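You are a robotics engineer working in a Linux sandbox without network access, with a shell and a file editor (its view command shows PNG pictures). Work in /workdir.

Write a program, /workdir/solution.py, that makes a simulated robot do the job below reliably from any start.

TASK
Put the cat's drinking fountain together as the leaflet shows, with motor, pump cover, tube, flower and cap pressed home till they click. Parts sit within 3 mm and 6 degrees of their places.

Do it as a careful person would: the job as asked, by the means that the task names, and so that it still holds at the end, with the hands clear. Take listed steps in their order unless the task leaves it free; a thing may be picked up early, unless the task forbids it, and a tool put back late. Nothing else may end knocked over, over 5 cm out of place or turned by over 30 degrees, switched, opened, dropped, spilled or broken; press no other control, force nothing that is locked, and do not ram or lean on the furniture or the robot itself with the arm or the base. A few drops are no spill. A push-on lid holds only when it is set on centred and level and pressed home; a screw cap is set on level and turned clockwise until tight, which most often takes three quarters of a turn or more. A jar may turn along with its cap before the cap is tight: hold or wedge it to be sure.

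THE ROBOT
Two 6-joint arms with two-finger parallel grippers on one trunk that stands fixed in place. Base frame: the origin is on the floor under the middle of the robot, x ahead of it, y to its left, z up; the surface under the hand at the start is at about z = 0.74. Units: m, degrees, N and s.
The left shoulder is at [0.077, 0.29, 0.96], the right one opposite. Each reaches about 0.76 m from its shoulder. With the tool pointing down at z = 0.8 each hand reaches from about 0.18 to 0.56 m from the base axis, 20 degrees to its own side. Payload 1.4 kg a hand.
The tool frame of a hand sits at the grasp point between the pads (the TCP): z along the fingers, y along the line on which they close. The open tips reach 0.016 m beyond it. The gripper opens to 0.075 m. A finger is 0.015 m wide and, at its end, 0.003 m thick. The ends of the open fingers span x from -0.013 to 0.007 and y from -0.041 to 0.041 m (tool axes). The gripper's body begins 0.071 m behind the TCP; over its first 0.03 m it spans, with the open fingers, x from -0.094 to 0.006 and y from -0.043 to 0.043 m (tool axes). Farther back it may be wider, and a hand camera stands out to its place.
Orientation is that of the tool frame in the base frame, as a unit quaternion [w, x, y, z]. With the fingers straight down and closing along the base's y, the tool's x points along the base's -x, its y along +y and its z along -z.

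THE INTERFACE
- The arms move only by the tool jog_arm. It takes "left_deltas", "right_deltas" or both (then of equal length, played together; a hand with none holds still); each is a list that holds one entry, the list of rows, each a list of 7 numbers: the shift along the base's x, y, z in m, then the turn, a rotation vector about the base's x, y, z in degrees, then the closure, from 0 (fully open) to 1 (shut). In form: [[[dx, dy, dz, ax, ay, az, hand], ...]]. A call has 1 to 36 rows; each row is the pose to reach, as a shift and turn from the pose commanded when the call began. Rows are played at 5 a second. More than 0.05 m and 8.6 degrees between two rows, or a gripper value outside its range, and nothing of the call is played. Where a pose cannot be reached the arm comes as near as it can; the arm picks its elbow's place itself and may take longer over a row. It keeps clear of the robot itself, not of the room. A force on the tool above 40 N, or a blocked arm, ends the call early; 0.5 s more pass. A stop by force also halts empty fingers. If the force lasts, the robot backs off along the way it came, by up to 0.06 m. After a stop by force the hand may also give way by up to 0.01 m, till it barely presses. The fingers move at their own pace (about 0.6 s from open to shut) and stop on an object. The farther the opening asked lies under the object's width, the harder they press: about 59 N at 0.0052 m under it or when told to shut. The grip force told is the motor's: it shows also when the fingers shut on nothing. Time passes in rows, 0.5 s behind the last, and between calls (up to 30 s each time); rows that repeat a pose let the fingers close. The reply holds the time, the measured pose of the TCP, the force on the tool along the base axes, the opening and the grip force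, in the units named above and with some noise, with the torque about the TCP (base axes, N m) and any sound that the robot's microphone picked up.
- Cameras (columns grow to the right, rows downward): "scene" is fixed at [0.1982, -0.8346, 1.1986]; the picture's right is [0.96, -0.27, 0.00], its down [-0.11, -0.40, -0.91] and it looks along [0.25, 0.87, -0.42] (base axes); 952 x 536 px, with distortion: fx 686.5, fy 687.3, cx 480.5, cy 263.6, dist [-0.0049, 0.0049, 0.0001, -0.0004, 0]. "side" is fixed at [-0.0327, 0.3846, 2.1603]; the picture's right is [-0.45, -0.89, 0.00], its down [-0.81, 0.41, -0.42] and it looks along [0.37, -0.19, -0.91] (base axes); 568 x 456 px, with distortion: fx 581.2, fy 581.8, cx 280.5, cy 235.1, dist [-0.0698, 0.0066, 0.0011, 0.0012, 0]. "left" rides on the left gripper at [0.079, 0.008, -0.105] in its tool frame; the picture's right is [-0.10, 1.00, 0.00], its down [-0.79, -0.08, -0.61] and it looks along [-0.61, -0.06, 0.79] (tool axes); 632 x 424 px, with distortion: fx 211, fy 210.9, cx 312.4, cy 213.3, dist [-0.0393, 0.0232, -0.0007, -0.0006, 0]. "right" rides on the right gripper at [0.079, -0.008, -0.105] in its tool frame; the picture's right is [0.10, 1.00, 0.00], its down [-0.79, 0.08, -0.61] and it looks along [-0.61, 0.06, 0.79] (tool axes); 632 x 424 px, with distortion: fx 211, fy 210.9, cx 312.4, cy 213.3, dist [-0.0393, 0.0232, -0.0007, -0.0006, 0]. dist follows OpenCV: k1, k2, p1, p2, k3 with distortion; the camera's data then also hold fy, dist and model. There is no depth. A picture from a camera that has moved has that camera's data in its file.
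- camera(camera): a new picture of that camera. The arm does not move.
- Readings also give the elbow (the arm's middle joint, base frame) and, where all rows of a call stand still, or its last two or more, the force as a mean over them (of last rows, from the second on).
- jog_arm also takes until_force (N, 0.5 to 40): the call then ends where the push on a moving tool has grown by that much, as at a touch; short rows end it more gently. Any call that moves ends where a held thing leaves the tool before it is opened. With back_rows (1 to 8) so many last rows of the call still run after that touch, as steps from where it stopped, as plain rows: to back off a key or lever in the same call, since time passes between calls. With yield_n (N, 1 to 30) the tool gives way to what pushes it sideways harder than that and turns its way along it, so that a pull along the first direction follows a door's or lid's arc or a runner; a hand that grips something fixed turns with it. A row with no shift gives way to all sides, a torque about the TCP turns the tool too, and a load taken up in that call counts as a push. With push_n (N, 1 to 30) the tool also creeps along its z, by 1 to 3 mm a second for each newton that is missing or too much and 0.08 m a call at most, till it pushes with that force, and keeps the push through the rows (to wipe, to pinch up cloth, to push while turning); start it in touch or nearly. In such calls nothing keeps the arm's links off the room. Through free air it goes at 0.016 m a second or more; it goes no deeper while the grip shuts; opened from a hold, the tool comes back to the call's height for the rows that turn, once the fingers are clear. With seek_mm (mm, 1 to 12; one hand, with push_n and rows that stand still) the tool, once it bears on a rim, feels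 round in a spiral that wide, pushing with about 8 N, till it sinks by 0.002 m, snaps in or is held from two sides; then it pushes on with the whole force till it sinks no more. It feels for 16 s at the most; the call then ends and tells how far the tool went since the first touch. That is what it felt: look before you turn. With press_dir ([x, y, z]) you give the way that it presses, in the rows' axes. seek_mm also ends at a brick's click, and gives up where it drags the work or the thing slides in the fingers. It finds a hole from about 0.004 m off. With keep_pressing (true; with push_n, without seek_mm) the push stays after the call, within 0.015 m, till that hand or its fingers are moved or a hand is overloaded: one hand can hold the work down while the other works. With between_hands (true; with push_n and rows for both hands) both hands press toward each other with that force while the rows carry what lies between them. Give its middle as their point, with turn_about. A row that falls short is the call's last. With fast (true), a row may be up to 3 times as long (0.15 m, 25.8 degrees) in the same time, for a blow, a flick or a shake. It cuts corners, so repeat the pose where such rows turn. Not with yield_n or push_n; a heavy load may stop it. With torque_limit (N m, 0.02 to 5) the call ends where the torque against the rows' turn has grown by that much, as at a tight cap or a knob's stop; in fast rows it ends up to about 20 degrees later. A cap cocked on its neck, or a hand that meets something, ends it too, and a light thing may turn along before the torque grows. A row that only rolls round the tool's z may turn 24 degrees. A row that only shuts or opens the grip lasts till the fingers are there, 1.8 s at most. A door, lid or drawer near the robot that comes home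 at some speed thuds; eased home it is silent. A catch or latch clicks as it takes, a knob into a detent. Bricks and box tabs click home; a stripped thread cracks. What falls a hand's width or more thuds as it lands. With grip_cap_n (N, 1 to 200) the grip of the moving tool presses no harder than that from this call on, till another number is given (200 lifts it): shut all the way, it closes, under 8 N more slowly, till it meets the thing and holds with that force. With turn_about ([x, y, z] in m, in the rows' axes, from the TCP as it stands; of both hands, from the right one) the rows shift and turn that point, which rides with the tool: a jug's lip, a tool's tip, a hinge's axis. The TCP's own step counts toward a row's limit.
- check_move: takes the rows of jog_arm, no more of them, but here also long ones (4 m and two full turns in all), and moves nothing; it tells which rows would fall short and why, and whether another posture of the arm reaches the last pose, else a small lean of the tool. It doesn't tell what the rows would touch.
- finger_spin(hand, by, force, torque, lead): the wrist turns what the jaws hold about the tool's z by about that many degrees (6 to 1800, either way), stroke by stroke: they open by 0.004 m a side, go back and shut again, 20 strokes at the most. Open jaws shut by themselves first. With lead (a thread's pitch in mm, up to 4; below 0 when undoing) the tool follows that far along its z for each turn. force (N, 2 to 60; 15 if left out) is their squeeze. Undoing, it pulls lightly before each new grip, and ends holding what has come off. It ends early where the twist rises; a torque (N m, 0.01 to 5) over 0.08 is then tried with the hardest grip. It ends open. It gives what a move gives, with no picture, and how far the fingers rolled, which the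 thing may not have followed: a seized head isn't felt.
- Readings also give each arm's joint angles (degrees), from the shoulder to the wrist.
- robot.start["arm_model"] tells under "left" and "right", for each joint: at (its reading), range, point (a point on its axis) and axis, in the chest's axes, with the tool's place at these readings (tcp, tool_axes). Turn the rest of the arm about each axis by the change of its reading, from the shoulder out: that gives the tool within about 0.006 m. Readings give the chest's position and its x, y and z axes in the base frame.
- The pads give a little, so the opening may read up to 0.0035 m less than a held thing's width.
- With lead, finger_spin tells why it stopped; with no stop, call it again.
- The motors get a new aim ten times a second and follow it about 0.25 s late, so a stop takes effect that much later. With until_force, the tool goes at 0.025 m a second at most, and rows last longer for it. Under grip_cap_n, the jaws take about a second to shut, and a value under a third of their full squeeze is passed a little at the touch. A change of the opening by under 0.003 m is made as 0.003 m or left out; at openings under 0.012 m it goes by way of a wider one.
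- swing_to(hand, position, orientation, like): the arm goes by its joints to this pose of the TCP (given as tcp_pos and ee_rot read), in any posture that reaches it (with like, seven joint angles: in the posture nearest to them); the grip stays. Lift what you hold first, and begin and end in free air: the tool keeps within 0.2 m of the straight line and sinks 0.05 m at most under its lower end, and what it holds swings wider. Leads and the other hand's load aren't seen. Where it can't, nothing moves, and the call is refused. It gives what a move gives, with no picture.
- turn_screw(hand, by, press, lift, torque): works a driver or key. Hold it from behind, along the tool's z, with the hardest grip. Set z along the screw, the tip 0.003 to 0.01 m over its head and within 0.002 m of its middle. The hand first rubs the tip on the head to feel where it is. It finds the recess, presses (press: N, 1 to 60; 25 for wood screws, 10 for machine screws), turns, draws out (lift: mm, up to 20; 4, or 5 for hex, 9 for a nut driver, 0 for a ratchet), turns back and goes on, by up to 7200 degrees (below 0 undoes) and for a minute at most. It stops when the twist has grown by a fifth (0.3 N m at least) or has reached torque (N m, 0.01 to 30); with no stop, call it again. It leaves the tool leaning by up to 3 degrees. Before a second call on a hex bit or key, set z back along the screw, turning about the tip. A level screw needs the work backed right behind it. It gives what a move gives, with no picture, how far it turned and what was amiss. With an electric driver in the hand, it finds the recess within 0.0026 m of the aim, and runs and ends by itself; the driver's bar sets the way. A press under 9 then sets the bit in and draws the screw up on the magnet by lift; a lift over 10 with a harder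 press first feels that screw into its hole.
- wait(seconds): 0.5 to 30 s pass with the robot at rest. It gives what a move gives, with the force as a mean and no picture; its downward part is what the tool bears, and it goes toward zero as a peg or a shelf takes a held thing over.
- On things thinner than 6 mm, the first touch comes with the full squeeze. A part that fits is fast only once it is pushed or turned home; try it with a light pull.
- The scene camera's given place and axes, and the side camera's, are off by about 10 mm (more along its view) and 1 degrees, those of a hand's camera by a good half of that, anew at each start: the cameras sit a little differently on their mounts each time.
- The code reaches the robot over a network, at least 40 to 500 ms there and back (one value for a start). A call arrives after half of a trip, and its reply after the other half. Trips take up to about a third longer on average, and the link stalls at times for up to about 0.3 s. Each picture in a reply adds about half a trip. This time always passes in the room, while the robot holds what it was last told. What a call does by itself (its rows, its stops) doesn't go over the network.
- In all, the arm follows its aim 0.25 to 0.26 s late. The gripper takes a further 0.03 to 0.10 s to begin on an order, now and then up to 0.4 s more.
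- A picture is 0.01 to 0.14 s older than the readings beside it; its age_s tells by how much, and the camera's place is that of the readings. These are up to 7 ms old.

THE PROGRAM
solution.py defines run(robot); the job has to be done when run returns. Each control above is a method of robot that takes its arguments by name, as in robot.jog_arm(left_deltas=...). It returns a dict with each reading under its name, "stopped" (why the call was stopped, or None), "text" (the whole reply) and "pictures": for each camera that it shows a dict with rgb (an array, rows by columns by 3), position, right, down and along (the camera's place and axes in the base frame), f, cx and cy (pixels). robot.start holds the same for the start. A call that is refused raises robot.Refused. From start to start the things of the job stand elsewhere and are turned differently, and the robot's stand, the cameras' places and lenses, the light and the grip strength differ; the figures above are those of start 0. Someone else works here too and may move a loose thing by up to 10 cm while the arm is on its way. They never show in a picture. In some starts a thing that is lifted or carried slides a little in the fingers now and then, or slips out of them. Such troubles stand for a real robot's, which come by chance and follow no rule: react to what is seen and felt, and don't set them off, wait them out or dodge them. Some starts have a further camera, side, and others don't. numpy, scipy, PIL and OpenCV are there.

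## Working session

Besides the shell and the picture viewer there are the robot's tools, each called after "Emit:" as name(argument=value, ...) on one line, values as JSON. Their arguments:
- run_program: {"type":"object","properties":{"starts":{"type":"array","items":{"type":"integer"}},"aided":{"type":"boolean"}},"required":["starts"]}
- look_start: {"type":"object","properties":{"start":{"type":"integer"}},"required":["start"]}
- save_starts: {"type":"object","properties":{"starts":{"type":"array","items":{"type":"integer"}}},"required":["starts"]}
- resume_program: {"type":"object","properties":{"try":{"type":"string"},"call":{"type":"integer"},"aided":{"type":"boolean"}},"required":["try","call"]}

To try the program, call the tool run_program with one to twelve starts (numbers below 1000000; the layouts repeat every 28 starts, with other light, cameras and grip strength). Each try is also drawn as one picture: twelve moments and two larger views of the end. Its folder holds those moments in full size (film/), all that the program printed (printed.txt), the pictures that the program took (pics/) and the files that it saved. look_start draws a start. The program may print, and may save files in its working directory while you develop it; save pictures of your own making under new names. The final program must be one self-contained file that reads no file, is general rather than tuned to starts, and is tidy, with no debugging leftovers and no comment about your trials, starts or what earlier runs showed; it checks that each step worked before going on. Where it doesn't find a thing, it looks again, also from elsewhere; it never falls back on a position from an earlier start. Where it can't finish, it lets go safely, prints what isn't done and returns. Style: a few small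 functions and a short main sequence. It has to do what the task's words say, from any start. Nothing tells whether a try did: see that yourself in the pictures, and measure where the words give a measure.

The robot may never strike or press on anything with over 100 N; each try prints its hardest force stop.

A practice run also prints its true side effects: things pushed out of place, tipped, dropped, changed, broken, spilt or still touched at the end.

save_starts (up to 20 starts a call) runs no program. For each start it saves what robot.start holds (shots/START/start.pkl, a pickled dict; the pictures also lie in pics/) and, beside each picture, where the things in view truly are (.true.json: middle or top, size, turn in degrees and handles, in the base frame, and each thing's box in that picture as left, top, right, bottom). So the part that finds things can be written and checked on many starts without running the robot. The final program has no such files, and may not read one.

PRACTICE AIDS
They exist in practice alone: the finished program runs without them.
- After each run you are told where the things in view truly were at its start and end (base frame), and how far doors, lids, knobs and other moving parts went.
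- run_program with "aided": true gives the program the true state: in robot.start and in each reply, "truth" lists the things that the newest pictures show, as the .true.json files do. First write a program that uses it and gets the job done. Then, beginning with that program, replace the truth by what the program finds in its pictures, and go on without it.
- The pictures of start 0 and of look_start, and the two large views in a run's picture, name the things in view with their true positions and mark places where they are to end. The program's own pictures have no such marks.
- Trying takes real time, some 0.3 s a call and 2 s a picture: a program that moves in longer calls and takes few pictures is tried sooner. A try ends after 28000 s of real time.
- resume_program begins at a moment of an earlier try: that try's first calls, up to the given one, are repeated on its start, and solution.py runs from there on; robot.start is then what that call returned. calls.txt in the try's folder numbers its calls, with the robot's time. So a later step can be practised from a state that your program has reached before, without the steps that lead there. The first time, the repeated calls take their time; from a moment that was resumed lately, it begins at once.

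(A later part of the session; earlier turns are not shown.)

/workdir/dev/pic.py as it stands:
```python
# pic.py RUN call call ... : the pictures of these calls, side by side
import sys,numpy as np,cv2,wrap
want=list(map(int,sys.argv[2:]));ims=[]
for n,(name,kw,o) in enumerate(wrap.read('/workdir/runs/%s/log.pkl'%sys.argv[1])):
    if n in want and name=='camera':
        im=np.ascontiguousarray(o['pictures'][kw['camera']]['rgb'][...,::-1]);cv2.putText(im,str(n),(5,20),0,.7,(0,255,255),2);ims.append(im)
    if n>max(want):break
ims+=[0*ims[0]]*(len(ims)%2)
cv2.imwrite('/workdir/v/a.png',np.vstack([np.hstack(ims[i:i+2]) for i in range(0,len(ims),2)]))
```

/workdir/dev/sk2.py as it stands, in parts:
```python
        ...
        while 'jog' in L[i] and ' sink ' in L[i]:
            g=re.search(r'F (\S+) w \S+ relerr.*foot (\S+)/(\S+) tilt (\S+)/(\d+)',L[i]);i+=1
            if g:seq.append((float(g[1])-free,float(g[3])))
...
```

```bash
cd /workdir/dev; ./q 044_start133 318 375 170; PYTHONPATH=.:$PYTHONPATH timeout 200 python pic.py 044_start133 $(./q 044_start133 322 350 | grep '@' | sed -E 's/#([0-9]+).*/\1/' | head -6)
```

```text
#318 l release [589.3 450.2 795.] L[0.5 -1.8 -0.7] F -1.0 w 71.7 
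#319 @l [-0.2 0.2 -0.6 -0.1 -0. 0.] hold 748/70
#319 SEARCH 
#319 NEXT_MOVE sleeve[598.8 452.8 756.] None
#319 plan left lean 25 r 555 joints [-15. 64. 55. 37. 90. 0.] to [0. 0. 14.8] True
#319 PICK left sleeve[598.8 452.8 756.] [-4.5 1.2 34.]
#320 l travel [594.6 450.7 814.] L[0.2 -1. -2.6] F 0.1 w 71.7 
#321 l set_fingers [594.7 450.8 814.] L[-0.1 -0.1 0.] F 0.0 w 71.7 
#322 @l [1. 0.5 0.9 -0.1 -0.1 0.] 
#323 l steer [592.7 451.4 797.8] L[0.8 -0.2 1.2] F 0.2 w 71.7 
#324 @l [0.1 -0.4 0.1 -0.1 -0.1 -0.] 
#325 l steer [594.9 450.6 774.9] L[-0.5 0.9 0.3] F 0.7 w 71.7 
#326 l steer [593.4 451.6 772.2] L[-0.3 1. 2.1] F -0.3 w 71.7 
#327 @l [-0.1 -0.1 0.5 -0. -0.1 -0.] 
#328 l set_fingers [594.1 451.5 773.7] L[-1. 1. 1.2] F 1.2 w 53.7 
#329 l pick [592.5 451.6 790.9] L[0.6 0.9 4.] F -0.7 w 53.7 e[-4.2 -2.9 -1.1] f18.2/17 t0.1/0
#330 @l [-0.1 -0.5 -0.9 -0. 0.1 0.] h0.90 e[-4.1 -2.3 0.4] f16.7/17 t0.2/0 
#330 INSERT left [0. 0. 14.8]
#330 ENTER left [-0. 0. 14.8]
#331 l travel [589. 235.7 845.2] L[0. 0. 0.] F 1.7 w 26.0 e[6.9 38.8 -55.7] f71.8/4 t1.9/19 stopped in row 20 (left hand): the hthing left the tool; the commanded pose is
#331 TROUBLE Trouble the left arm was stopped
#331 LET_GO left
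#332 l let_go [589.3 235.9 845.5] L[-0.3 -0.2 -0.3] F 0.1 w 0.0 e[6.6 38.5 -56.] f72.1/4 t1.9/19
#332 LOSE sleeve [593.5 234.4 828.1] true off [8.5 38.6 -56.1]
#332 RELEASE left 16.0
#333 l set_fingers [589.4 235.8 845.6] L[-0.4 -0.1 -0.4] F -0.1 w 16.0 e[6.5 38.6 -56.1] f72.2/4 t1.9/19
#334 l release [589. 236.4 870.2] L[0. -0.7 2.] F -0.7 w 16.0 
#334 SEARCH 
#335 l travel [510. 243.6 940.7] L[0.9 0.3 1.3] F -0.7 w 16.0 
#336 l set_fingers [509.7 243.8 940.] L[0.3 -0.2 0.7] F -0.2 w 74.6 
#337 @l [1.1 0.7 1.7 0.3 0.5 -0.] basi 535/78 hold 1124/60
#338 l travel [510.6 338.4 938.6] L[2.2 0.9 2.1] F 0.3 w 74.6 
#339 @l [-0.9 0.2 -0.3 -0.1 0.1 -0.2] basi 181/94 hold 1123/67
#340 l travel [493.9 152.7 944.3] L[-4.4 -0.6 -4.3] F -0.8 w 74.6 
#341 @l [-0. -0.2 -0.7 0.1 -0. -0.] basi 626/82 hold 1135/68
#342 l travel [569.3 387.5 928.1] L[2.8 2.8 1.9] F -1.2 w 74.6 
#343 @l [-0.2 0.4 -0.2 -0.1 -0. 0.] 
#344 l travel [563. 169. 930.6] L[-0.7 -3.5 -0.6] F -0.7 w 74.6 
#345 @l [-0.1 -1.3 -0.1 0.2 -0. -0.1] basi 454/82
#346 l travel [446.3 -20.3 948.1] L[-3.3 -1. 1.9] F -0.7 w 74.6 
#347 @l [-0.3 0.9 -0.8 0.3 -0.1 -0.] basi 600/75 hold 82/49
#348 l travel [428.7 148.5 939.8] L[2.1 1.6 0.1] F -0.2 w 74.6 
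#349 @l [0.8 0.9 1. 0. -0.1 0.1] basi 521/84 hold 1028/66
#350 l travel [453. 370. 921.4] L[0.9 -0.5 -1.4] F 0.4 w 74.6 
#351 @l [-0.2 -0.2 1.8 -0.3 0.1 0.] basi 187/98 hold 814/68
#352 l travel [283.3 360.4 930.] L[-1.1 -0.9 0.] F -0.1 w 74.6 
#353 @l [-0.6 0.1 1.8 0. -0.4 -0.] basi 501/81 tube 119/67
#354 l travel [250.6 139.1 929.3] L[1. 0.2 0.7] F -0.6 w 74.6 
#355 @l [0. 0.2 0.2 0.1 -0. 0.] basi 293/84
#356 l travel [308.6 413.7 971.1] L[-3.9 0.4 -1.1] F -0.7 w 74.6 
#357 @l [0.2 -0.9 0.6 -0. -0.1 -0.1] basi 269/85 filt 140/67
#358 l travel [363.7 274.4 950.8] L[5.1 -1.4 -0.9] F -0.5 w 74.6 
#359 @l [-0.3 0.2 -0.4 0. -0.1 0.] basi 461/68
#360 l travel [338.7 103.3 950.3] L[-0.2 1.7 -0.2] F -0.8 w 74.6 
#361 @l [-0.6 0.1 -0.8 -0. -0.1 -0.1] basi 565/81
#362 l travel [485.3 53.2 969.5] L[-0.9 1.8 0.5] F -0.7 w 74.6 
#363 @l [1.3 0.2 -4. 0.1 -0.1 0.] basi 678/81
#364 l travel [547. 276.3 970.4] L[2.3 -1.9 -0.4] F 0.1 w 74.6 
#365 @l [0.3 -0.5 0.8 -0.1 0.1 0.1] basi 391/80 hold 1197/67
#366 l travel [498.1 477.6 969.4] L[-2.3 -1.5 0.6] F -0.6 w 74.6 
#367 @l [-0.1 0.2 -0.4 -0.3 -0.1 -0.1] 
#368 l travel [304. 412.2 969.] L[0.7 1.8 1.] F 0.6 w 74.6 
#369 r travel [569.9 -389.9 930.4] L[2.2 -0.4 -0.5] F -0.7 w 24.0 
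#370 r set_fingers [571.6 -389.8 930.9] L[-1.7 -0.1 -0.5] F -0.3 w 74.6 
#371 @r [1.8 2. 1.6 0.4 -0.3 -0.1] 
#372 r travel [562.8 -166.2 929.9] L[-2.2 0.6 -0.3] F -0.5 w 74.6 
#373 @r [-0.1 0.9 0.4 -0.2 0.1 -0.] basi 465/88
#374 r travel [442.2 19. 948.6] L[0.9 2.5 1.4] F 0.4 w 74.6 
#375 @r [0.8 0.7 -2.6 -0.5 -0.1 -0.1] basi 645/88
```

View /workdir/v/a.png

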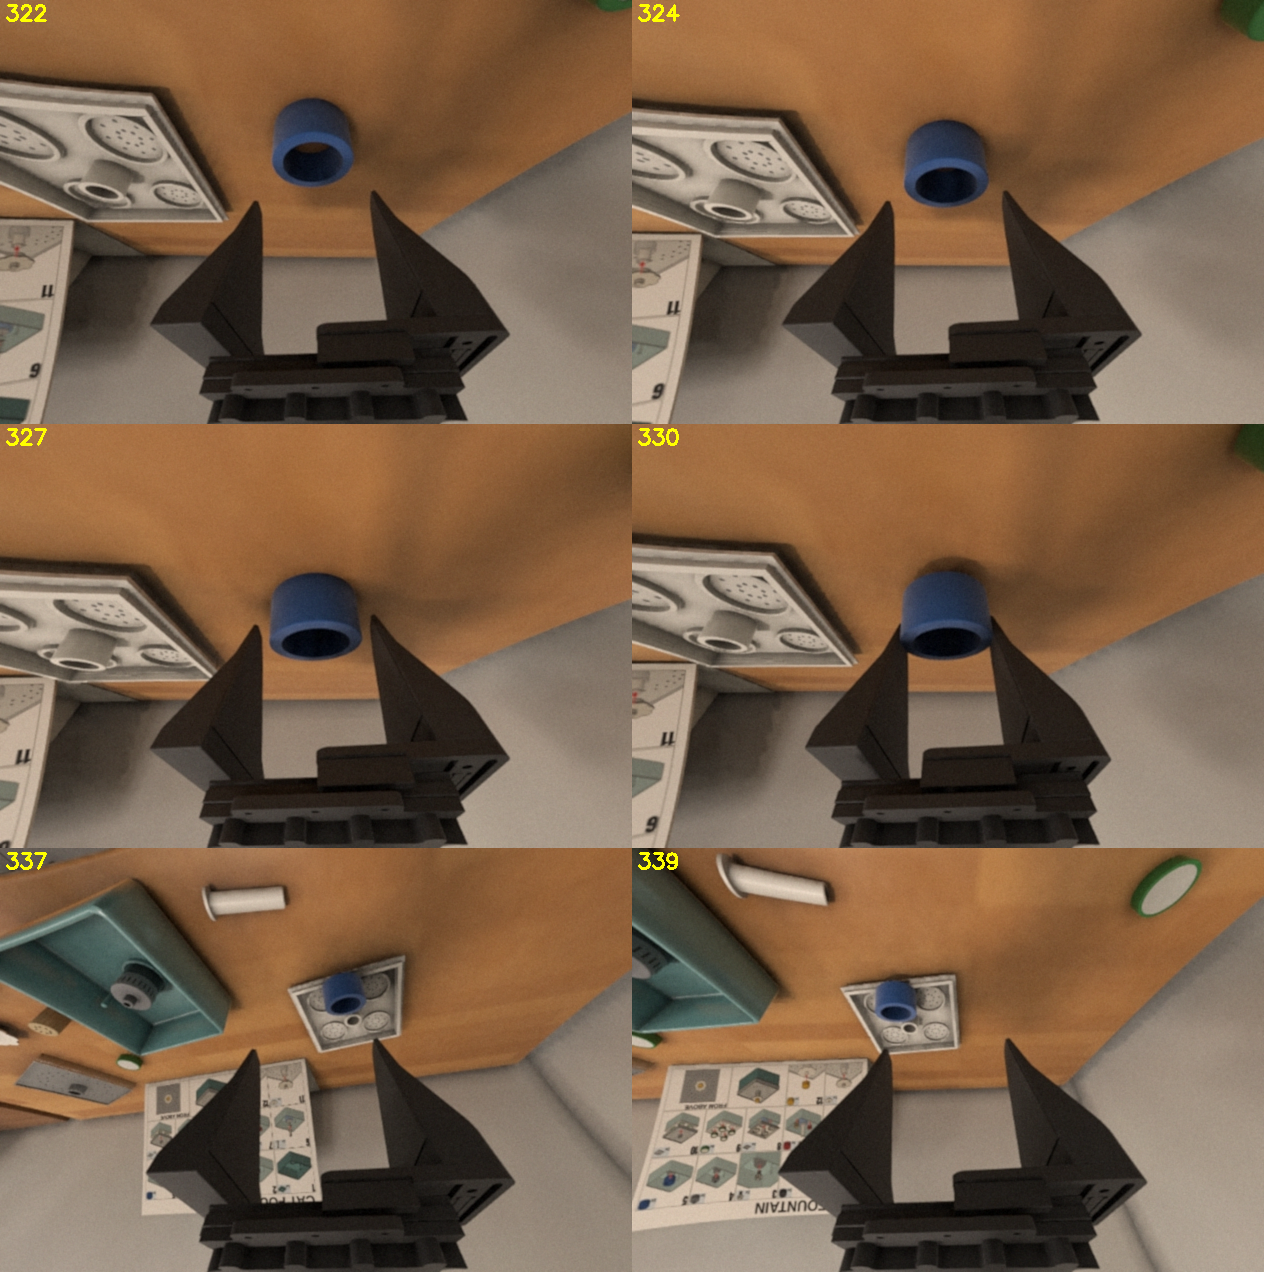

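```bash
cd /workdir/runs; ls -d */ | wc -l; for d in 03[3-9]_* 04*; do [ -f $d/trace.txt ] || continue; n=$(grep -c "left the tool\|has slipped" $d/trace.txt); echo -n "$n "; done; echo; for d in 02[5-9]* 03* 04*; do [ -f $d/trace.txt ] || continue; grep -A6 "left the tool\|has slipped" $d/trace.txt | grep "left the tool\|has slipped\|LOSE" | sed -E 's/lag \[[^]]*\] //; s/stopped in.*//; s/ +/ /g; s/relerr.*foot/foot/' | cut -c1-110 | sed "s/^/$d /"; done | head -120
```

```text
185
0 0 0 0 0 0 1 0 0 0 0 0 0 0 0 0 0 0 0 0 0 0 0 0 0 0 0 0 0 0 0 2 0 1 0 0 1 0 0 0 0 0 1 0 1 1 0 0 0 0 1 0 0 0 0 0 0 0 1 1 0 1 0 0 0 0 0 3 0 1 1 0 0 0 1 0 1 0 2 0 0 2 
026_start55 #301 jog l pick [475.6 -53.9 807.2] F -1.0 w 0.0 foot 19.0/0 tilt 0.3/0 
026_start55 #302 LOSE cartridge [477.2 -55.7 778.5] true off [ 1.8 -0.3 -17.5]
027_start44 #724 jog r travel [ 600.5 -413.1 838.5] F 0.0 w 0.0 foot 62.0/0 tilt 0.7/0 
027_start44 #725 LOSE dish [ 606.7 -414.6 819.6] true off [ 3.3 53.6 -62.6]
027_start55 #38 jog l travel [379.2 217.5 861.6] F 0.1 w 0.0 foot 93.6/-8 tilt 0.7/90 
027_start55 #39 LOSE motor [382. 216. 848.6] true off [ 4. 1. -88.6]
027_start55 #867 jog l travel [425.6 -51.3 838.2] F -0.3 w 8.8 foot 59.5/0 tilt 0.4/0 
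027_start55 #868 LOSE dish [427.4 -51.8 816.5] true off [ -0.4 -1.2 -59.5]
028_start58 #83 jog l travel [371.1 396.6 845. ] F -0.4 w 0.0 foot 56.8/0 tilt 0.3/72 
028_start58 #84 LOSE cartridge [371.8 396.8 817.7] true off [ 62.2 -58.8 -63.7]
028_start58 #283 jog l pick [427.7 286.8 776.9] F -0.8 w 0.0 foot 33.5/-8 tilt 93.9/94 
028_start58 #284 LOSE tube [452.4 297.5 770.8] true off [ -1.4 -3.5 -18.8]
028_start69 #433 jog l travel [515.1 266.3 876.2] F -0.3 w 0.0 foot 110.6/0 tilt 9.6/0 
028_start69 #434 LOSE filter holder [519.1 267.5 863.8] true off [ 32.9 -3.5 -110.8]
028_start69 #622 jog r travel [ 391.2 -367.9 819.4] F 0.6 w 28.8 foot 55.5/0 tilt 0.3/0 
028_start69 #623 LOSE filter [ 392.6 -367.8 803.4] true off [-13.6 -44.2 -55.4]
029_start74 #648 jog r travel [ 625.9 -452.7 841.8] F -0.4 w 0.7 foot 63.2/0 tilt 1.0/0 
029_start74 #649 LOSE dish [ 630. -454.6 820.8] true off [ -2. 1.6 -63.8]
029_start78 #40 jog r travel [ 413.5 -468.4 820.3] F -0.1 w 10.2 foot 56.8/0 tilt 0.6/180 
029_start78 #41 LOSE float [ 414.7 -469.1 805.6] true off [-65.7 64.1 -56.6]
029_start79 #480 jog l travel [532.9 323.4 878.5] F -0.5 w 1.6 foot 111.2/0 tilt 8.4/0 
029_start79 #481 LOSE filter holder [535. 322.9 864.7] true off [ 19. -2.9 -111.7]
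029_start79 #746 jog r travel [ 437.9 -515.1 832.8] F -0.5 w 0.0 foot 55.4/-10 tilt 0.5/160 
029_start79 #747 LOSE flower [ 441.3 -516.3 808.4] true off [ 28.7 21.3 -53.4]
034_start62 #661 jog r travel [ 455. -528.4 838.8] F -1.0 w 0.0 foot 60.9/0 tilt 2.0/0 
034_start62 #662 LOSE dish [ 457.8 -530. 818.4] true off [ 3.2 5. -61.4]
038_start133 #323 jog l travel [591. 452.4 828.5] F -0.6 w 29.9 foot 57.6/0 tilt 0.7/0 
038_start133 #324 LOSE sleeve [596.3 453.8 814.6] true off [ 19.7 4.2 -58.6]
038_start133 #421 jog l travel [459.9 153.2 861.4] F -0.4 w 0.0 foot 54.7/0 tilt 1.3/0 
038_start133 #422 LOSE tube [463.8 151. 832.8] true off [ 15.2 50. -54.8]
038_start137 #73 jog l pick [412.4 73.9 786.8] F 0.1 w 0.0 foot 18.2/0 tilt 0.0/0 
038_start137 #74 LOSE motor [411.8 70.4 772.7] true off [ 3.2 -0.4 -17.7]
039_start133 #853 jog r travel [ 549.5 -475.6 840. ] F -0.5 w 0.0 foot 63.0/0 tilt 0.6/0 
039_start133 #854 LOSE dish [ 552.7 -475. 820.6] true off [ -0.7 -2. -63.6]
039_start150 #865 jog l travel [515.9 201.9 827.5] F -0.8 w 12.6 foot 64.3/0 tilt 3.7/0 
039_start150 #866 LOSE filter [520.2 199.1 812.2] true off [ 22.8 47.9 -64.2]
040_start150 #865 jog l travel [515.9 201.9 827.5] F -0.8 w 12.6 foot 64.3/0 tilt 3.7/0 
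040_start150 #866 LOSE filter [520.2 199.1 812.2] true off [ 22.8 47.9 -64.2]
041_start143 #177 jog l travel [415.4 208.6 824. ] F -0.7 w 0.0 foot 57.6/0 tilt 0.6/0 
041_start143 #178 LOSE pump cover [418.2 207.3 814.5] true off [ 22.8 37.7 -57.5]
041_start154 #523 jog l travel [583.1 480.1 826.8] F 0.2 w 0.0 foot 58.9/0 tilt 1.0/0 
041_start154 #524 LOSE filter holder [586.5 480.7 813.1] true off [ -1.5 -1.7 -60.1]
042_start163 #77 TROUBLE Trouble the motor has slipped
042_start168 #38 jog l travel [450.1 362.8 825.9] F 0.0 w 0.0 foot 56.9/-8 tilt 0.2/128 
042_start168 #39 LOSE motor [450.7 362.9 811.6] true off [ 17.3 -65.9 -49.6]
042_start170 #405 jog r pick [ 373.8 -146.7 807.4] F -1.5 w 0.0 foot 16.4/0 tilt 0.1/0 
042_start170 #406 LOSE cartridge [ 374.5 -143.1 777.1] true off [ 3.5 -0.9 -16.1]
042_start184 #261 jog r travel [ 454.5 -332.5 813.2] F -2.1 w 0.0 foot 68.6/-8 tilt 92.8/94 
042_start184 #262 LOSE tube [ 481.5 -332.5 806.4] true off [-30.5 34.5 -54.4]
042_start184 #435 jog l travel [425.9 394. 821.5] F -0.9 w 3.2 foot 57.1/0 tilt 0.4/0 
042_start184 #436 LOSE float [428.9 394.7 806.2] true off [-14.9 -4.7 -57.2]
042_start184 #459 jog l travel [424.2 240.1 821.7] F -0.2 w 9.3 foot 57.0/-2 tilt 4.9/90 
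042_start184 #460 LOSE float [428.9 241.2 806.1] true off [ 43.1 -1.2 -53.1]
043_start168 #38 jog l travel [450.1 362.8 825.9] F 0.0 w 0.0 foot 56.9/-8 tilt 0.2/128 
043_start168 #39 LOSE motor [450.7 362.9 811.6] true off [ 17.3 -65.9 -49.6]
044_start133 #331 jog l travel [589. 235.7 845.2] F 1.7 w 26.0 foot 71.8/4 tilt 1.9/19 
044_start133 #332 LOSE sleeve [593.5 234.4 828.1] true off [ 8.5 38.6 -56.1]
044_start44 #957 jog r travel [ 707.8 -305.7 837.1] F -0.9 w 0.0 foot 63.5/0 tilt 0.7/0 
044_start44 #958 LOSE dish [ 716.1 -305. 820.7] true off [ -3.1 1. -63.7]
044_start58 #320 jog l travel [369.6 234.9 861.2] F -0.2 w 0.0 foot 55.6/-11 tilt 0.5/94 
044_start58 #321 LOSE tube [372.7 233.4 834. ] true off [ 69.3 6.6 -82. ]
044_start69 #37 jog r travel [ 408. -287.6 832.5] F 1.1 w 0.0 foot 63.8/-10 tilt 0.1/125 
044_start69 #38 LOSE motor [ 408.9 -288.1 818.8] true off [-74.9 4.1 -56.8]
044_start69 #76 jog r travel [ 331. -296.3 832. ] F -0.4 w 0.0 foot 87.6/-7 tilt 125.2/117 
044_start69 #77 LOSE motor [ 333.6 -294.6 818.9] true off [-405.6 45.6 -798.9]
044_start79 #154 jog l travel [415.2 180.2 819.7] F -0.3 w 4.2 foot 54.4/0 tilt 0.0/0 
044_start79 #155 LOSE pump cover [417.2 179.6 810.9] true off [ -0.2 4.4 -53.9]
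044_start79 #285 jog r pick [384.9 207.1 776.6] F -1.4 w 0.0 foot 32.8/-11 tilt 93.9/94 
044_start79 #286 LOSE tube [398.9 231.7 769.7] true off [ 0.1 -5.7 -18.7]
```

```bash
cd /workdir/src; cat c_view.py f_survey.py g_clear.py
```

```text
# ---------------------------------------------------------------- pictures

# The two edges of a finger that its camera sees against the room (tool axes, y from the pad).
FINGER_OUTER = np.array([(5.6, 2.4, 15.8), (5.7, 5.4, -.3), (5.8, 7.4, -11.6), (5.9, 12.9, -25.1),
                         (5.9, 18.7, -38.8), (5.9, 22.3, -47.7)])
FINGER_INNER = np.array([(6, .3, 16), (-5, 0, 15.7), (-13.2, .1, 7.1), (-18.5, .1, .8), (-31.3, 1, -13),
                         (-41.1, 1.6, -24)])
FINGER_ROOT = np.array([(7, 0, -68), (7, 23, -53), (7, 23, -68), (-94, 0, -68), (-94, 8, -68)])
PALM = np.array([(x, y, z) for x in (8, -90) for y in (-50, 50) for z in (-64, -110)])
TONES = np.float32([(1 / 3, .82, .47), (1 / 3, 0, -.94), (1 / 3, -.82, .47)])     # to brightness and two hues


def both_fingers(points, opening):
    points = points + [0, opening / 2, 0]
    return [points, points * [1, -1, 1]]


@dataclass(eq=False)
class Fingers:
    pose: np.ndarray
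    opening: float

    def edges(self, eye):
        pieces = []
        for line, outward in ((FINGER_OUTER, 1), (FINGER_INNER, -1)):
            for points, sign in zip(both_fingers(line, self.opening), (outward, -outward)):
                along = np.diff(points, axis=0)
                pieces += [(points[:-1] + share * along, unit(along), 0 * along + [0, sign, 0], 0 * along + LIGHTER)
                           for share in (.1, .3, .5, .7, .9)]
        return map(np.concatenate, zip(*pieces))


def sample(image, pixels, how=cv2.INTER_LINEAR):
    """An image's values at pixels (an array of rows of them)."""
    pixels = np.clip(pixels, -9, 9999).astype(np.float32)
    if not pixels.size:
        return np.zeros(pixels.shape[:2] + image.shape[2:], image.dtype)
    return cv2.remap(image, pixels, None, how, borderMode=cv2.BORDER_REPLICATE)


def contrast(before, after, side):
    """How strong the edges between two samples are; nothing where they change the wrong way."""
    change = after - before
    return np.sqrt(np.einsum('...i,...i', change, change)) * (np.einsum('...i,...i', change, np.float32(side)) >= 0)


def outline_mask(shape, pixel_sets):
    mask = np.zeros(shape[:2], np.uint8)
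    for pixels in pixel_sets:
        cv2.fillConvexPoly(mask, cv2.convexHull(np.round(np.clip(pixels, -9999, 9999)).astype(np.int32)), 1)
    return mask


class View:
    """A hand camera's picture, with the best guess of where the tool truly was."""

    def __init__(self, picture, tool, mount):
        self.tool, self.mount = tool, mount
        self.focal = np.array([picture['f'], picture.get('fy', picture['f'])])
        self.centre = np.array([picture['cx'], picture['cy']])
        self.lens = np.array(picture.get('dist', [0] * 5), float)
        self.rgb = np.asarray(picture['rgb'], np.float32)
        self.smooth = cv2.GaussianBlur(self.rgb @ TONES / self.rgb.mean(), (0, 0), .6)
        self.clear = np.pad(np.ones(np.subtract(self.rgb.shape[:2], 6), np.uint8), 3)

    def blank_out(self, tool, opening):
        """Leaves out the part of the picture that a gripper covers."""
        covers = both_fingers(np.r_[FINGER_OUTER, FINGER_INNER, FINGER_ROOT], opening) + [PALM]
        mask = outline_mask(self.rgb.shape, [self.project(apply(tool, points)) for points in covers])
        self.clear[cv2.dilate(mask, np.ones((5, 5), np.uint8)) > 0] = 0

    @property
    def eye(self):
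        return apply(self.tool, self.mount[:3, 3])

    def project(self, points):
        points = apply(inv(self.tool @ self.mount), points)
        depth = np.maximum(points[..., 2], .3 * np.hypot(points[..., 0], points[..., 1]) + 1e-6)
        x, y = points[..., 0] / depth, points[..., 1] / depth
        k1, k2, p1, p2, k3 = self.lens
        r = x * x + y * y
        stretch = 1 + r * (k1 + r * (k2 + r * k3))
        bent = [x * stretch + 2 * p1 * x * y + p2 * (r + 2 * x * x),
                y * stretch + 2 * p2 * x * y + p1 * (r + 2 * y * y)]
        return np.stack(bent, -1) * self.focal + self.centre

    def shows(self, points):
        return sample(self.clear, self.project(points)[None], cv2.INTER_NEAREST)[0] > 0

    def find_edges(self, pixels, normals, side, reach):
        """How far along their normals the picture's edges lie from the pixels, and how sure each is."""
        steps = np.arange(-reach - 1, reach + 1.1, .5)
        lines = pixels[:, None] + normals[:, None] * steps[:, None]
        beside = (normals[:, ::-1] * [1, -1])[:, None]
        profile = sum(sample(self.smooth, lines + k * beside, cv2.INTER_CUBIC) for k in (-1, 0, 1)) / 3
        strength = contrast(profile[:, :-2], profile[:, 2:], side[:, None])
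        low, middle, high, steps = strength[:, :-2], strength[:, 1:-1], strength[:, 2:], steps[2:-2]
        score = (middle >= np.maximum(low, high)) * np.minimum(middle, .15) * np.exp(-(steps / reach) ** 2)
        best = np.arange(len(pixels)), score.argmax(1)
        low, middle, high = low[best], middle[best], high[best]
        offset = steps[best[1]] + np.clip(.25 * (low - high) / np.minimum(low - 2 * middle + high, -1e-9), -.25, .25)
        return offset, np.clip((middle - .012) / .05, 0, 1) * (score[best] > 0)


# ---------------------------------------------------------------- fitting outlines to a picture

# Things that move as one: the frame of their freedom, and how far they may be off in it (mm, degrees).
Body = namedtuple('Body', 'things frame doubt')
Edges = namedtuple('Edges', 'points normals side weight')
Match = namedtuple('Match', 'count share')


def visible_edges(view, thing, scene):
    points, along, outward, side = thing.edges(apply(inv(thing.pose), view.eye))
    keep = view.shows(apply(thing.pose, points))
    keep[keep] = ~hidden(apply(thing.pose, points[keep]), view.eye, scene, thing)
    at, ahead, outside = view.project(apply(thing.pose, np.array([points, points + .1 * along, points + .1 * outward])))
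    normals = unit(ahead - at)[:, ::-1] * [1, -1]
    normals *= np.where(((outside - at) * normals).sum(1) < 0, -1, 1)[:, None]
    return Edges(points[keep], normals[keep], side[keep], np.minimum(6 * norm(ahead - at, axis=1), 1.5)[keep])


def gather(edges, things):
    """The edges of several things as one set, in the base frame."""
    placed = [edges[thing]._replace(points=apply(thing.pose, edges[thing].points)) for thing in things]
    return Edges(*map(np.concatenate, zip(*placed)))


def best_shift(view, edges, frame, doubt):
    """The shift in a frame, within two and a half times the doubt, that lays the edges best on the picture's."""
    points, normals, side, _ = (values[::len(edges.points) // 160 + 1] for values in edges)
    if len(points) < 8 or max(doubt) < 1.5:
        return np.zeros(3)
    spacing = max(1.2 if min(doubt) < 1.5 else 2.0, max(doubt) / 16)
    counts = [int(2.5 * value / spacing) * (value >= 1.5) for value in doubt]
    shifts = spacing * np.stack(np.meshgrid(*[np.arange(-n, n + 1) for n in counts]), -1).reshape(-1, 3)
    pixels = view.project(points + (shifts @ frame[:3, :3].T)[:, None])
    across, along = (np.minimum(contrast(*(sample(view.smooth, pixels + k * way) for k in (-1.5, 1.5)), sign), .3)
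                     for way, sign in ((normals, side), (normals[:, ::-1] * [1, -1], EITHER)))
    score = (across - .7 * along).mean(1) - .001 * ((shifts / np.maximum(doubt, 1.5)) ** 2).sum(1)
    return shifts[score.argmax()]


def fit(view, bodies, scene, tool_doubt=(0,) * 6, search=True):
    """Moves the bodies and the view's tool till the outlines lie on the picture's edges.

    Tells for each thing how many of its edge points should show, and which share of them does.
    """
    things = list(dict.fromkeys(thing for body in bodies for thing in body.things))
    bodies = [Body(things, view.tool, tool_doubt)] + bodies
    doubt = np.maximum([body.doubt for body in bodies], 1e-3)
    moved = np.zeros(doubt.shape)

    def move(index, step):
        moved[index] += step
        frame = bodies[index].frame
        motion = frame @ twist(step) @ inv(frame)
        if index == 0:
            view.tool = inv(motion) @ view.tool
        else:
            for thing in bodies[index].things:
                thing.pose = motion @ thing.pose

    edges = {thing: visible_edges(view, thing, scene) for thing in things}
    if search:
        for index, body in enumerate(bodies):
            move(index, np.r_[best_shift(view, gather(edges, body.things), body.frame, doubt[index, :3]), 0, 0, 0])
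        edges = {thing: visible_edges(view, thing, scene) for thing in things}
    owner = np.repeat(np.arange(len(things)), [len(edges[thing].side) for thing in things])
    if len(owner) == 0:
        return dict.fromkeys(things, Match(0, 0))
    members = [np.isin(owner, [things.index(thing) for thing in body.things])[:, None] for body in bodies]
    for reach in (4, 3, 2, 1.5, 1.5):
        points, normals, side, worth = gather(edges, things)
        pixels = view.project(points)
        offset, sure = view.find_edges(pixels, normals, side, reach)
        slope = ((view.project(points + .01 * np.eye(3)[:, None]) - pixels) * normals).sum(-1).T / .01
        effect = np.hstack([member * np.c_[slope @ body.frame[:3, :3],
                                           np.radians(np.cross(points - body.frame[:3, 3], slope) @ body.frame[:3, :3])]
                            for member, body in zip(members, bodies)])
        steps, firmness = np.zeros(doubt.size), doubt.ravel() ** -2
        for _ in range(3):
            weight = worth * sure / (1 + ((offset - effect @ steps) * 3 / reach) ** 2)
            steps = np.linalg.solve(effect.T * weight @ effect + np.diag(firmness),
                                    effect.T @ (weight * offset) - firmness * moved.ravel())
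        for index, step in enumerate(steps.reshape(-1, 6)):
            move(index, step)
    met = sure * (abs(offset) < .8)
    return {thing: Match((owner == k).sum(), met[owner == k].sum() / max(1, (owner == k).sum()))
            for k, thing in enumerate(things)}


def true_mount(picture, tool, opening):
    """Where a camera sits on its gripper, from where it shows the fingers."""
    camera, axes = shift(*1000 * np.array(picture['position'])), [picture[key] for key in ('right', 'down', 'along')]
    camera[:3, :3] = Rotation.from_matrix(np.transpose(axes)).as_matrix()
    view, fingers = View(picture, tool, inv(tool) @ camera), Fingers(tool, opening)
    match = fit(view, [Body([fingers], camera, (7, 7, 14, .5, .5, .5))], [])[fingers]
    return inv(fingers.pose) @ camera, match.share


# ---------------------------------------------------------------- surveying the table

def spot_of(sighting, error):
    """Where a sighted thing's middle lies in the plane, if the arm's readings have this error."""
    thing, view = sighting.thing, sighting.view
    tool = view.arm.truly(view.reading, error)
    eye, middle = apply(tool @ inv(view.tool), np.array([view.eye, thing.middle]))
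    return at_level(eye, middle, Thing(thing.kind, resting(thing.kind, thing.tilt)).middle[2])[:2]


def agree(one, other, within):
    axis = 2 if one.lying else 0
    turned_alike = one.pose[:3, axis] @ other.pose[:3, axis] > .9 or not (one.lying or one.kind is BASIN)
    return (one.kind is other.kind and one.tilt == other.tilt and turned_alike
            and norm(one.middle - other.middle) < within)


def choose(found, wanted, within=14, taken=(), least=.1):
    """The wanted kinds' most likely things, each as its best sightings from the different views."""
    groups, ranked = [], sorted(found, key=lambda other: other.quality)
    for seed in found:
        alike = [other for other in ranked if agree(seed.thing, other.thing, within)]
        groups.append(sorted({other.view: other for other in alike}.values(), key=lambda other: -other.quality))
    wanted, taken, chosen = list(wanted), list(taken), []
    for group in sorted(groups, key=lambda group: -sum(sighting.quality ** 2 for sighting in group)):
        thing = group[0].thing
        if thing.kind in wanted and apart(thing, taken) and sum(sighting.quality ** 2 for sighting in group) > least:
            wanted.remove(thing.kind)
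            taken.append(thing)
            chosen.append(group)
    return chosen


def calibrate(arms, views):
    """Finds the arms' errors roughly, as those that put each part in one place from all views."""
    marks = (SLEEVE, FLOAT, CARTRIDGE, CAP, FLOWER, MOTOR, COVER, HOLDER, DISH)
    found = [sighting for view in views for sighting in sightings(view, marks)]
    groups = choose([sighting for sighting in found if sighting.quality > .3], marks, within=70)

    def misfit(values):
        errors = dict(zip(arms, values.reshape(2, 9) * ARM_DOUBT))
        spots = [np.array([spot_of(sighting, errors[sighting.view.arm]) for sighting in group]) for group in groups]
        drift = [step_between(view.reading, view.arm.truly(view.reading, errors[view.arm]))[:3] for view in views]
        return np.concatenate([(spot - spot.mean(0)).ravel() / 2.5 for spot in spots] + [values, np.ravel(drift) / 12])

    values = least_squares(misfit, np.zeros(18), loss='soft_l1', max_nfev=12).x
    for arm, error in zip(arms, values.reshape(2, 9) * ARM_DOUBT):
        arm.error, arm.error_spread = error, np.diag(ARM_DOUBT / 3) ** 2


def at_rest(thing, spot):
    """The pose in which a thing comes to rest on the table at this spot."""
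    axis = thing.pose[:3, 2 if thing.lying else 0]
    return shift(*spot) @ turn('z', angle_of(axis[1], axis[0])) @ resting(thing.kind, thing.tilt)


def settled(sighting):
    return at_rest(sighting.thing, spot_of(sighting, sighting.view.arm.error))


# ---------------------------------------------------------------- keeping clear

FINE = CELL / 2
BENCH = 172, 430, 892      # how far forward, sideways and up the robot keeps its hands off its own stand
FINGER_BACK = np.r_[FINGER_INNER, [(-60, 2, -34), (-80, 2, -46), (-96, 2, -54)]]


def along_line(corners, spacing):
    corners = np.array(corners, float)
    return np.concatenate([np.linspace(a, b, int(norm(b - a) / spacing) + 1, endpoint=False)
                           for a, b in zip(corners, corners[1:])] + [corners[-1:]])


@cache
def hand_points(opening):
    """Points all over the gripper, its camera and the camera's line of sight (tool axes)."""
    flank = [(6, 13, -25), (-43, 6, -25), (6, 22, -48), (-96, 6, -54)]
    finger = np.concatenate([along_line(line, 9) for line in (FINGER_OUTER, FINGER_BACK, FINGER_BACK + [0, 4, 0],
                                                              flank, [(6, 0, 10), (6, 0, -66)])])
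    palm = lattice(np.linspace(-94, 6, 9), np.linspace(-48, 48, 6), [-66])
    wrist = np.r_[lattice([-78, -10], [-30, 30], [-110, -160, -200, -240]),
                  lattice([-140, -110], [-35, 0, 35], [-135, -195])]
    camera = unit(lattice([-1, 0, 1], [-1, 0, 1], [0, 1])) * [22, 30, 22] + [88, 0, -120]
    lines = [along_line([(-10, 0, -113), (70, 0, -113)], 12), along_line([(16, 0, -35), (79, 0, -105)], 9)]
    return np.concatenate(both_fingers(finger, opening) + [palm, wrist, camera] + lines)


@cache
def skin_points(kind, spacing):
    """Points all over a part's outside."""
    pieces = []
    for solid in kind.solids:
        across, up = (np.linspace(low, high, int((high - low) / spacing) + 2)
                      for low, high in ((-solid.outer, solid.outer), (solid.low, solid.high)))
        points = lattice(across, across, up)
        out = spread(solid._replace(x=0, y=0), points)
        points[:, :2] *= (np.clip(out, solid.inner, solid.outer) / (out + 1e-9))[:, None]
        skin = (out > solid.outer - spacing) | (out >= solid.inner - spacing) & np.isin(points[:, 2], up[[0, -1]])
        pieces.append(points[skin] + [solid.x, solid.y, 0])
    return np.concatenate(pieces)


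def cells_of(points):
    index = np.floor((points[..., :2] - GRID[0, 0, :2]) / FINE + 1).astype(int)
    return np.clip(index[..., 0], 0, 2 * len(GRID) - 1), np.clip(index[..., 1], 0, 2 * len(GRID[0]) - 1)


def disc(radius):
    return cv2.getStructuringElement(cv2.MORPH_ELLIPSE, (2 * round(radius / FINE) + 1,) * 2)


def height_map(things):
    heights = np.zeros((2 * len(GRID), 2 * len(GRID[0])), np.float32)
    for thing in things:
        points = apply(thing.pose, skin_points(thing.kind, 1.4))
        np.maximum.at(heights, cells_of(points), np.float32(points[:, 2] - TABLE))
    return heights


def table_map(views, things):
    """Where the table is: the bare wood that the views show, and the things that stand on it."""
    wood = np.max([bare_wood(view, shades(view)) for view in views], 0)
    wood = np.kron(cv2.blur(wood, (3, 3)), np.ones((2, 2))) > .6
    table = cv2.morphologyEx(np.uint8(wood | (cv2.dilate(height_map(things), disc(8)) > 0)), cv2.MORPH_CLOSE, disc(22))
    patches, _ = ndimage.label(ndimage.binary_fill_holes(cv2.morphologyEx(table, cv2.MORPH_OPEN, disc(14))))
    return patches == np.bincount(patches[patches > 0], minlength=2).argmax()


def room_map(table):
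    """The heights of what may stand round the table: all behind and beside it is taken for a wall."""
    before = np.cumsum(table[::-1], 0)[::-1] > 0
    return np.float32(np.clip(8 * (FINE * ndimage.distance_transform_edt(~before) - 6), 0, 600))


def over_bench(points, margin):
    """How far points have to rise to be clear of the robot's stand."""
    near = (points[..., 0] < BENCH[0] + margin) & (abs(points[..., 1]) < BENCH[1] + margin)
    return near * (BENCH[2] + margin - points[..., 2])


class Ground:
    """The heights over the table of what a hand has to keep clear of."""

    def __init__(self, things, room):
        heights, self.room, self.near_room = height_map(things), room, cv2.dilate(room, disc(30))
        self.grown = cache(lambda margin: cv2.dilate(heights, disc(margin)))

    def crowding(self, points):
        """A cost for each set of points: the higher, the nearer they come to something."""
        cells, above = cells_of(points), points[..., 2] - TABLE
        limits = ((self.grown(2), 1, 25), (self.grown(6), 2, 1), (self.grown(12), 3, .3), (self.room, -9, 2))
        cost = sum(weight * np.sqrt((heights[cells] + spare > above).sum(-1)) for heights, spare, weight in limits)
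        return np.where(over_bench(points, 0).max(-1) > 0, np.inf, cost)

    def closeness(self, points):
        """A cost for each set of points that comes within a finger's width of something."""
        return 7 * np.sqrt((self.grown(16)[cells_of(points)] + TABLE > points[..., 2]).sum(-1))

    def intrusion(self, points):
        """How deep each set of points comes into what may stand round the table, or near it."""
        return (self.near_room[cells_of(points)] + TABLE - points[..., 2]).max(-1).clip(0)

    def lift(self, points):
        """How far each set of points has to rise to pass well over everything."""
        needed = np.maximum(self.grown(24)[cells_of(points)] + 20, 55)
        return np.maximum(needed + TABLE - points[..., 2], over_bench(points, 5)).max(-1).clip(0)
```

```bash
cd /workdir/runs; for d in 02[0-9]* 03* 04*; do [ -f $d/trace.txt ] || continue; grep -H "DRAG" $d/trace.txt | sed 's/.trace.txt//' | cut -c1-110; done | grep -v 044_start143; cd ../dev; ./q 041_start143 0 2000 170 | grep -A32 "DRAG left tube" | grep -v "steer\|travel\|set_fingers\|SINK\|@l" | head -120
```

```text
020_start10:#76 DRAG  left filter holder[761.7 341.2 753.2] [-1.  -0.1  0. ]
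020_start10:#80 DRAG  left filter holder[839.3 359.2 753.5] [-1.  -0.1  0. ]
020_start3:#47 DRAG  right filter[ 779.1 -213.4  748.4] [-1.  -0.1  0. ]
022_start3:#272 DRAG  left tube[663.8 230.  751.8] [-1.   0.1  0. ]
022_start3:#291 DRAG  left tube[665.3 227.1 751.6] [-1.   0.1  0. ]
022_start3:#313 DRAG  left tube[658.3 225.  751.6] [-1.   0.1  0. ]
022_start3:#331 DRAG  left tube[652.7 223.7 751.6] [-1.   0.1  0. ]
022_start3:#350 DRAG  left tube[646.1 220.8 751.6] [-1.   0.1  0. ]
022_start3:#724 DRAG  right filter[ 777.9 -211.6  748.3] [-1.  -0.1  0. ]
028_start67:#756 DRAG  right dish[ 736.8 -441.7  757.1] [-1.   0.2  0. ]
036_start117:#512 DRAG  left tube[659.1 207.2 751.7] [-1.   0.2  0. ]
036_start117:#537 DRAG  left tube[659.   83.9 751.6] [-0.9  0.3  0. ]
036_start117:#558 DRAG  left tube[665.9  79.2 751.6] [-0.9  0.3  0. ]
036_start117:#576 DRAG  left tube[664.1  81.4 751.6] [-0.9  0.3  0. ]
036_start117:#596 DRAG  left tube[663.8  76.4 751.6] [-0.9  0.3  0. ]
036_start117:#618 DRAG  left tube[665.6  75.8 751.6] [-0.9  0.3  0. ]
036_start117:#639 DRAG  left tube[663.5  75.7 751.6] [-0.9  0.3  0. ]
036_start117:#661 DRAG  left tube[659.   94.7 751.6] [-0.9  0.3  0. ]
036_start117:#680 DRAG  left tube[664.5  79.7 751.6] [-0.9  0.3  0. ]
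036_start117:#723 DRAG  left tube[668.8  80.5 751.6] [-0.9  0.3  0. ]
036_start117:#745 DRAG  left tube[669.3  80.5 751.6] [-0.9  0.3  0. ]
036_start117:#766 DRAG  left tube[663.2  76.2 751.6] [-0.9  0.3  0. ]
036_start117:#786 DRAG  left tube[663.2  76.7 751.6] [-0.9  0.3  0. ]
036_start122:#486 DRAG  left filter holder[758.5 337.9 753.4] [-1.  -0.1  0. ]
038_start136:#672 DRAG  left filter[647.1  76.9 748. ] [-0.9  0.4  0. ]
038_start136:#703 DRAG  left filter[604.5  96.5 748.1] [-0.9  0.4  0. ]
038_start136:#725 DRAG  left filter[597.5  99.2 748.4] [-0.9  0.3  0. ]
038_start136:#738 DRAG  left filter[600.2  99.5 748.4] [-0.9  0.3  0. ]
038_start136:#749 DRAG  left filter[598.7 100.9 748.4] [-0.9  0.3  0. ]
038_start136:#762 DRAG  left filter[598.8  99.4 748.4] [-0.9  0.3  0. ]
038_start136:#773 DRAG  left filter[598.1  99.3 748.4] [-0.9  0.3  0. ]
038_start136:#786 DRAG  left filter[597.5  98.2 748.4] [-0.9  0.4  0. ]
038_start136:#799 DRAG  left filter[598.3  98.1 748.4] [-0.9  0.4  0. ]
038_start136:#810 DRAG  left filter[598.2  98.9 748.4] [-0.9  0.3  0. ]
038_start136:#827 DRAG  left filter[596.3  97.3 748.4] [-0.9  0.4  0. ]
038_start136:#840 DRAG  left filter[596.1  97.  748.4] [-0.9  0.4  0. ]
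038_start136:#853 DRAG  left filter[599.5  97.2 748.4] [-0.9  0.4  0. ]
038_start136:#866 DRAG  left filter[596.1  97.8 748.4] [-0.9  0.4  0. ]
038_start136:#879 DRAG  left filter[597.8  96.3 748.4] [-0.9  0.4  0. ]
038_start136:#896 DRAG  left filter[597.2  98.2 748.4] [-0.9  0.4  0. ]
038_start136:#909 DRAG  left filter[595.4  96.  748.4] [-0.9  0.4  0. ]
038_start136:#920 DRAG  left filter[596.8  97.7 748.4] [-0.9  0.4  0. ]
038_start136:#933 DRAG  left filter[596.4  95.  748.4] [-0.9  0.4  0. ]
038_start136:#944 DRAG  left filter[594.9  95.6 748.4] [-0.9  0.4  0. ]
039_start150:#527 DRAG  left filter holder[757.1 339.3 753.4] [-1.  -0.1  0. ]
039_start151:#672 DRAG  right dish[ 738.6 -444.3  757.2] [-1.   0.2  0. ]
040_start150:#527 DRAG  left filter holder[757.1 339.3 753.4] [-1.  -0.1  0. ]
041_start143:#331 DRAG  left tube[672.5 225.6 751.7] [-1.   0.1  0. ]
041_start143:#354 DRAG  left tube[658.1 222.4 751.6] [-1.   0.1  0. ]
041_start143:#372 DRAG  left tube[658.1 223.6 751.6] [-1.   0.1  0. ]
041_start143:#390 DRAG  left tube[652.1 221.  751.6] [-1.   0.1  0. ]
041_start143:#415 DRAG  left tube[625.9 208.2 751.6] [-1.   0.2  0. ]
041_start143:#805 DRAG  right filter[ 775.  -219.2  748.3] [-1.  -0.1  0. ]
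042_start179:#635 DRAG  right dish[ 737.8 -440.1  757. ] [-1.   0.2  0. ]
#331 DRAG left tube[672.5 225.6 751.7] [-1. 0.1 0.]
#343 l sink [658.3 226.7 783.9] L[0.1 2. -0.3] F 0.9 w 0.0 
#344 l sink [658.2 226.6 779.3] L[0.2 2.1 0.9] F 1.1 w 0.0 
#345 l sink [658.1 226.9 777.5] L[0.3 1.8 0.2] F 0.8 w 0.0 
#346 l sink [658.6 227.1 774.6] L[-0.2 1.6 0.6] F 0.8 w 0.0 
#347 l sink [660.2 226.8 774.] L[-1.9 1.8 -1.2] F 1.0 w 0.0 
#348 l drag [635. 227.9 771.5] L[-1.5 3.8 1.3] F -0.1 w 0.0 
#349 l drag [608. 231. 769.6] L[0.7 3.8 3.1] F -1.0 w 0.0 
#350 l drag [583.5 234.8 769.6] L[0.4 3.1 3.] F -0.9 w 0.0 
#351 l drag [558.2 239.2 769.6] L[0.9 1.8 3.] F -1.4 w 0.0 
#352 l drag [557.6 238.2 768.8] L[0.6 1. 0.9] F 0.2 w 0.0 
#353 l drag [558.8 238. 837.9] L[-0.6 1.2 1.8] F -1.3 w 0.0 
#354 follow tube [597. 234.1 751.7] -> [658.1 222.4 751.6] True true off [3.9 -1.4 -0.6]
#354 SEARCH 
#354 NEXT_MOVE tube[658.1 222.4 751.6] None
#354 no plan
#354 FETCH tube[658.1 222.4 751.6]
--
#354 DRAG left tube[658.1 222.4 751.6] [-1. 0.1 0.]
#362 l sink [650. 223.9 782.5] L[-0.8 -1.1 0.5] F 0.4 w 0.0 
#363 l sink [649.7 223.7 780.9] L[-0.5 -0.9 -0.4] F 0.5 w 0.0 
#364 l sink [649.5 224. 778.] L[-0.3 -1.2 -0.] F 0.9 w 0.0 
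#365 l sink [649.3 223.7 775.9] L[-0.1 -0.9 -0.4] F 1.2 w 0.0 
#366 l drag [623.2 226. 772.5] L[1.2 0. 2.9] F -0.3 w 0.0 
#367 l drag [598.6 230.4 772.4] L[1. -1.2 3.] F -0.7 w 0.0 
#368 l drag [574.1 233.6 774.2] L[0.7 -1.2 1.2] F -1.3 w 0.0 
#369 l drag [549.5 236.7 774.6] L[0.5 -1. 0.8] F -1.0 w 0.0 
#370 l drag [549.6 237.6 774.3] L[-0.1 -0.9 0.3] F 0.4 w 0.0 
#371 l drag [550.8 237.6 842.4] L[-1.2 -0.9 2.2] F -0.9 w 0.0 
#372 follow tube [587.8 231.5 751.6] -> [658.1 223.6 751.6] True true off [2.9 -1.6 0.4]
#372 SEARCH 
#372 NEXT_MOVE tube[658.1 223.6 751.6] None
#372 no plan
#372 FETCH tube[658.1 223.6 751.6]
#372 CLEAR tube[658.1 223.6 751.6] [-228.1 29.1 0.] 46
#372 NEXT_MOVE tube[658.1 223.6 751.6]
#372 no plan
#372 CLEAR tube[658.1 223.6 751.6] [-79.4 10.1 0.] 14
#372 DRAG left tube[658.1 223.6 751.6] [-1. 0.1 0.]
#380 l sink [648.4 223.6 781.3] L[0.5 1.2 2.] F -0.0 w 0.0 
#381 l sink [648.7 223.6 779.4] L[0.2 1.2 1.5] F 0.6 w 0.0 
#382 l sink [648.9 223.9 777.2] L[0. 0.9 1.3] F 0.5 w 0.0 
#383 l sink [648.9 224.9 775.3] L[0. -0.1 0.6] F 0.7 w 0.0 
#384 l drag [624. 226.3 772.1] L[0.1 1.7 3.8] F -0.6 w 0.0 
#385 l drag [599.2 229.6 772.9] L[0.1 1.5 3.] F -1.1 w 0.0 
#386 l drag [573.8 232.5 773.2] L[0.7 1.7 2.7] F -1.4 w 0.0 
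#387 l drag [548.2 236.2 772.9] L[1.5 1.2 3.] F -0.8 w 0.0 
#388 l drag [547.5 235.6 771.8] L[0.7 0.6 1.1] F 0.4 w 0.0 
#389 l drag [549.4 235.8 839.9] L[-1.2 0.4 3.] F -0.7 w 0.0 
#390 follow tube [586.8 231.9 751.6] -> [652.1 221. 751.6] True true off [3.9 -2. -0.6]
#390 SEARCH 
#390 NEXT_MOVE tube[652.1 221. 751.6] None
#390 no plan
#390 FETCH tube[652.1 221. 751.6]
#390 CLEAR tube[652.1 221. 751.6] [-228. 30.4 0.] 46
#390 NEXT_MOVE tube[652.1 221. 751.6]
#390 no plan
#390 CLEAR tube[652.1 221. 751.6] [-79.3 10.6 0.] 14
#390 DRAG left tube[652.1 221. 751.6] [-1. 0.1 0.]
#400 l sink [643.7 221.3 784.3] L[-0.2 0.4 0.8] F 0.4 w 0.0 
#401 l sink [643.5 221.3 780.2] L[0. 0.4 0.8] F 0.9 w 0.0 
#402 l sink [643.6 221.9 779.] L[-0.1 -0.2 -0.5] F 1.1 w 0.0 
#403 l sink [643. 221.5 776.] L[0.5 0.2 0.1] F 0.7 w 0.0 
#404 l sink [643.9 221. 774.2] L[-0.4 0.7 -0.6] F 1.4 w 0.0 
#405 l sink [645.8 221.6 773.6] L[-2.4 0.1 -2.4] F 2.5 w 0.0 
#406 l sink [648.2 222.3 773.3] L[-4.8 -0.6 -4.4] F 3.9 w 0.0 
#407 l sink [648.7 222. 773.] L[-5.3 -0.3 -6.6] F 4.2 w 0.0 
#408 l sink [652.6 223.6 772.3] L[-9.3 -1.9 -8.1] F 4.6 w 0.0 
#409 l drag [630.9 219.2 773.] L[-12.5 5.7 -8.8] F 2.2 w 0.0 
#410 l drag [592. 226. 760.] L[1.9 2.3 3.5] F -1.2 w 0.0 
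#411 l drag [568. 230.1 761.1] L[1.2 1.6 2.4] F -1.1 w 0.0 
#412 l drag [543.5 232.7 760.9] L[0.9 2.2 2.6] F -1.2 w 0.0 
#413 l drag [543.3 231.4 759.9] L[0.2 1.4 1.] F 1.2 w 0.0 
#414 l drag [542.2 230.8 828.6] L[1.3 2. 2.4] F -0.9 w 0.0 
#415 follow tube [582. 229. 751.6] -> [625.9 208.2 751.6] True true off [3.1 -0.2 -0.6]
#415 SEARCH 
#415 NEXT_MOVE tube[625.9 208.2 751.6] None
--
#415 DRAG left tube[625.9 208.2 751.6] [-1. 0.2 0.]
#423 l sink [618.9 210. 783.3] L[0.6 -0.3 -1.1] F 0.6 w 0.0 
#424 l sink [618.4 209.3 780.2] L[1.1 0.4 -0.8] F 0.8 w 0.0 
#425 l sink [618.5 209.9 777.4] L[1. -0.2 -0.5] F 0.4 w 0.0 
#426 l sink [619.5 209.6 775.4] L[0. 0.1 -1.] F 0.8 w 0.0 
#427 l sink [622.3 209.8 775.3] L[-2.8 -0.1 -3.2] F 2.8 w 0.0 
#428 l sink [623.6 209.3 774.9] L[-4.1 0.4 -5.3] F 3.8 w 0.0 
#429 l sink [627.9 210. 774.3] L[-8.5 -0.3 -6.9] F 4.5 w 0.0 
#430 l drag [595.9 211.5 766.7] L[-1. 2.2 0.2] F -0.9 w 0.0 
#431 l drag [568.8 215.4 764.9] L[1.3 2.4 1.9] F -1.0 w 0.0 
#432 l drag [544.6 221.1 765.1] L[0.9 0.7 1.7] F -1.2 w 0.0 
#433 l drag [520.2 224.6 765.1] L[0.6 1.2 1.7] F -1.0 w 0.0 
#434 l drag [518.8 223.5 764.] L[1.5 1. 1.1] F -0.7 w 0.0 
#435 l drag [520.4 223.8 833.1] L[-0.2 0.7 2.] F -0.9 w 0.0 
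#436 follow tube [557. 219.9 751.6] -> [618.7 207.4 751.6] True true off [5.3 -2.4 -0.6]
#436 SEARCH 
#436 NEXT_MOVE tube[618.7 207.4 751.6] None
#436 plan left lean -120 r 572 joints [-1. 78. 38. 57. 64. 112.] to [428. 218.1 754.3] False
#436 PICK left tube[618.7 207.4 751.6] [-9.5 0. 47.2]
```

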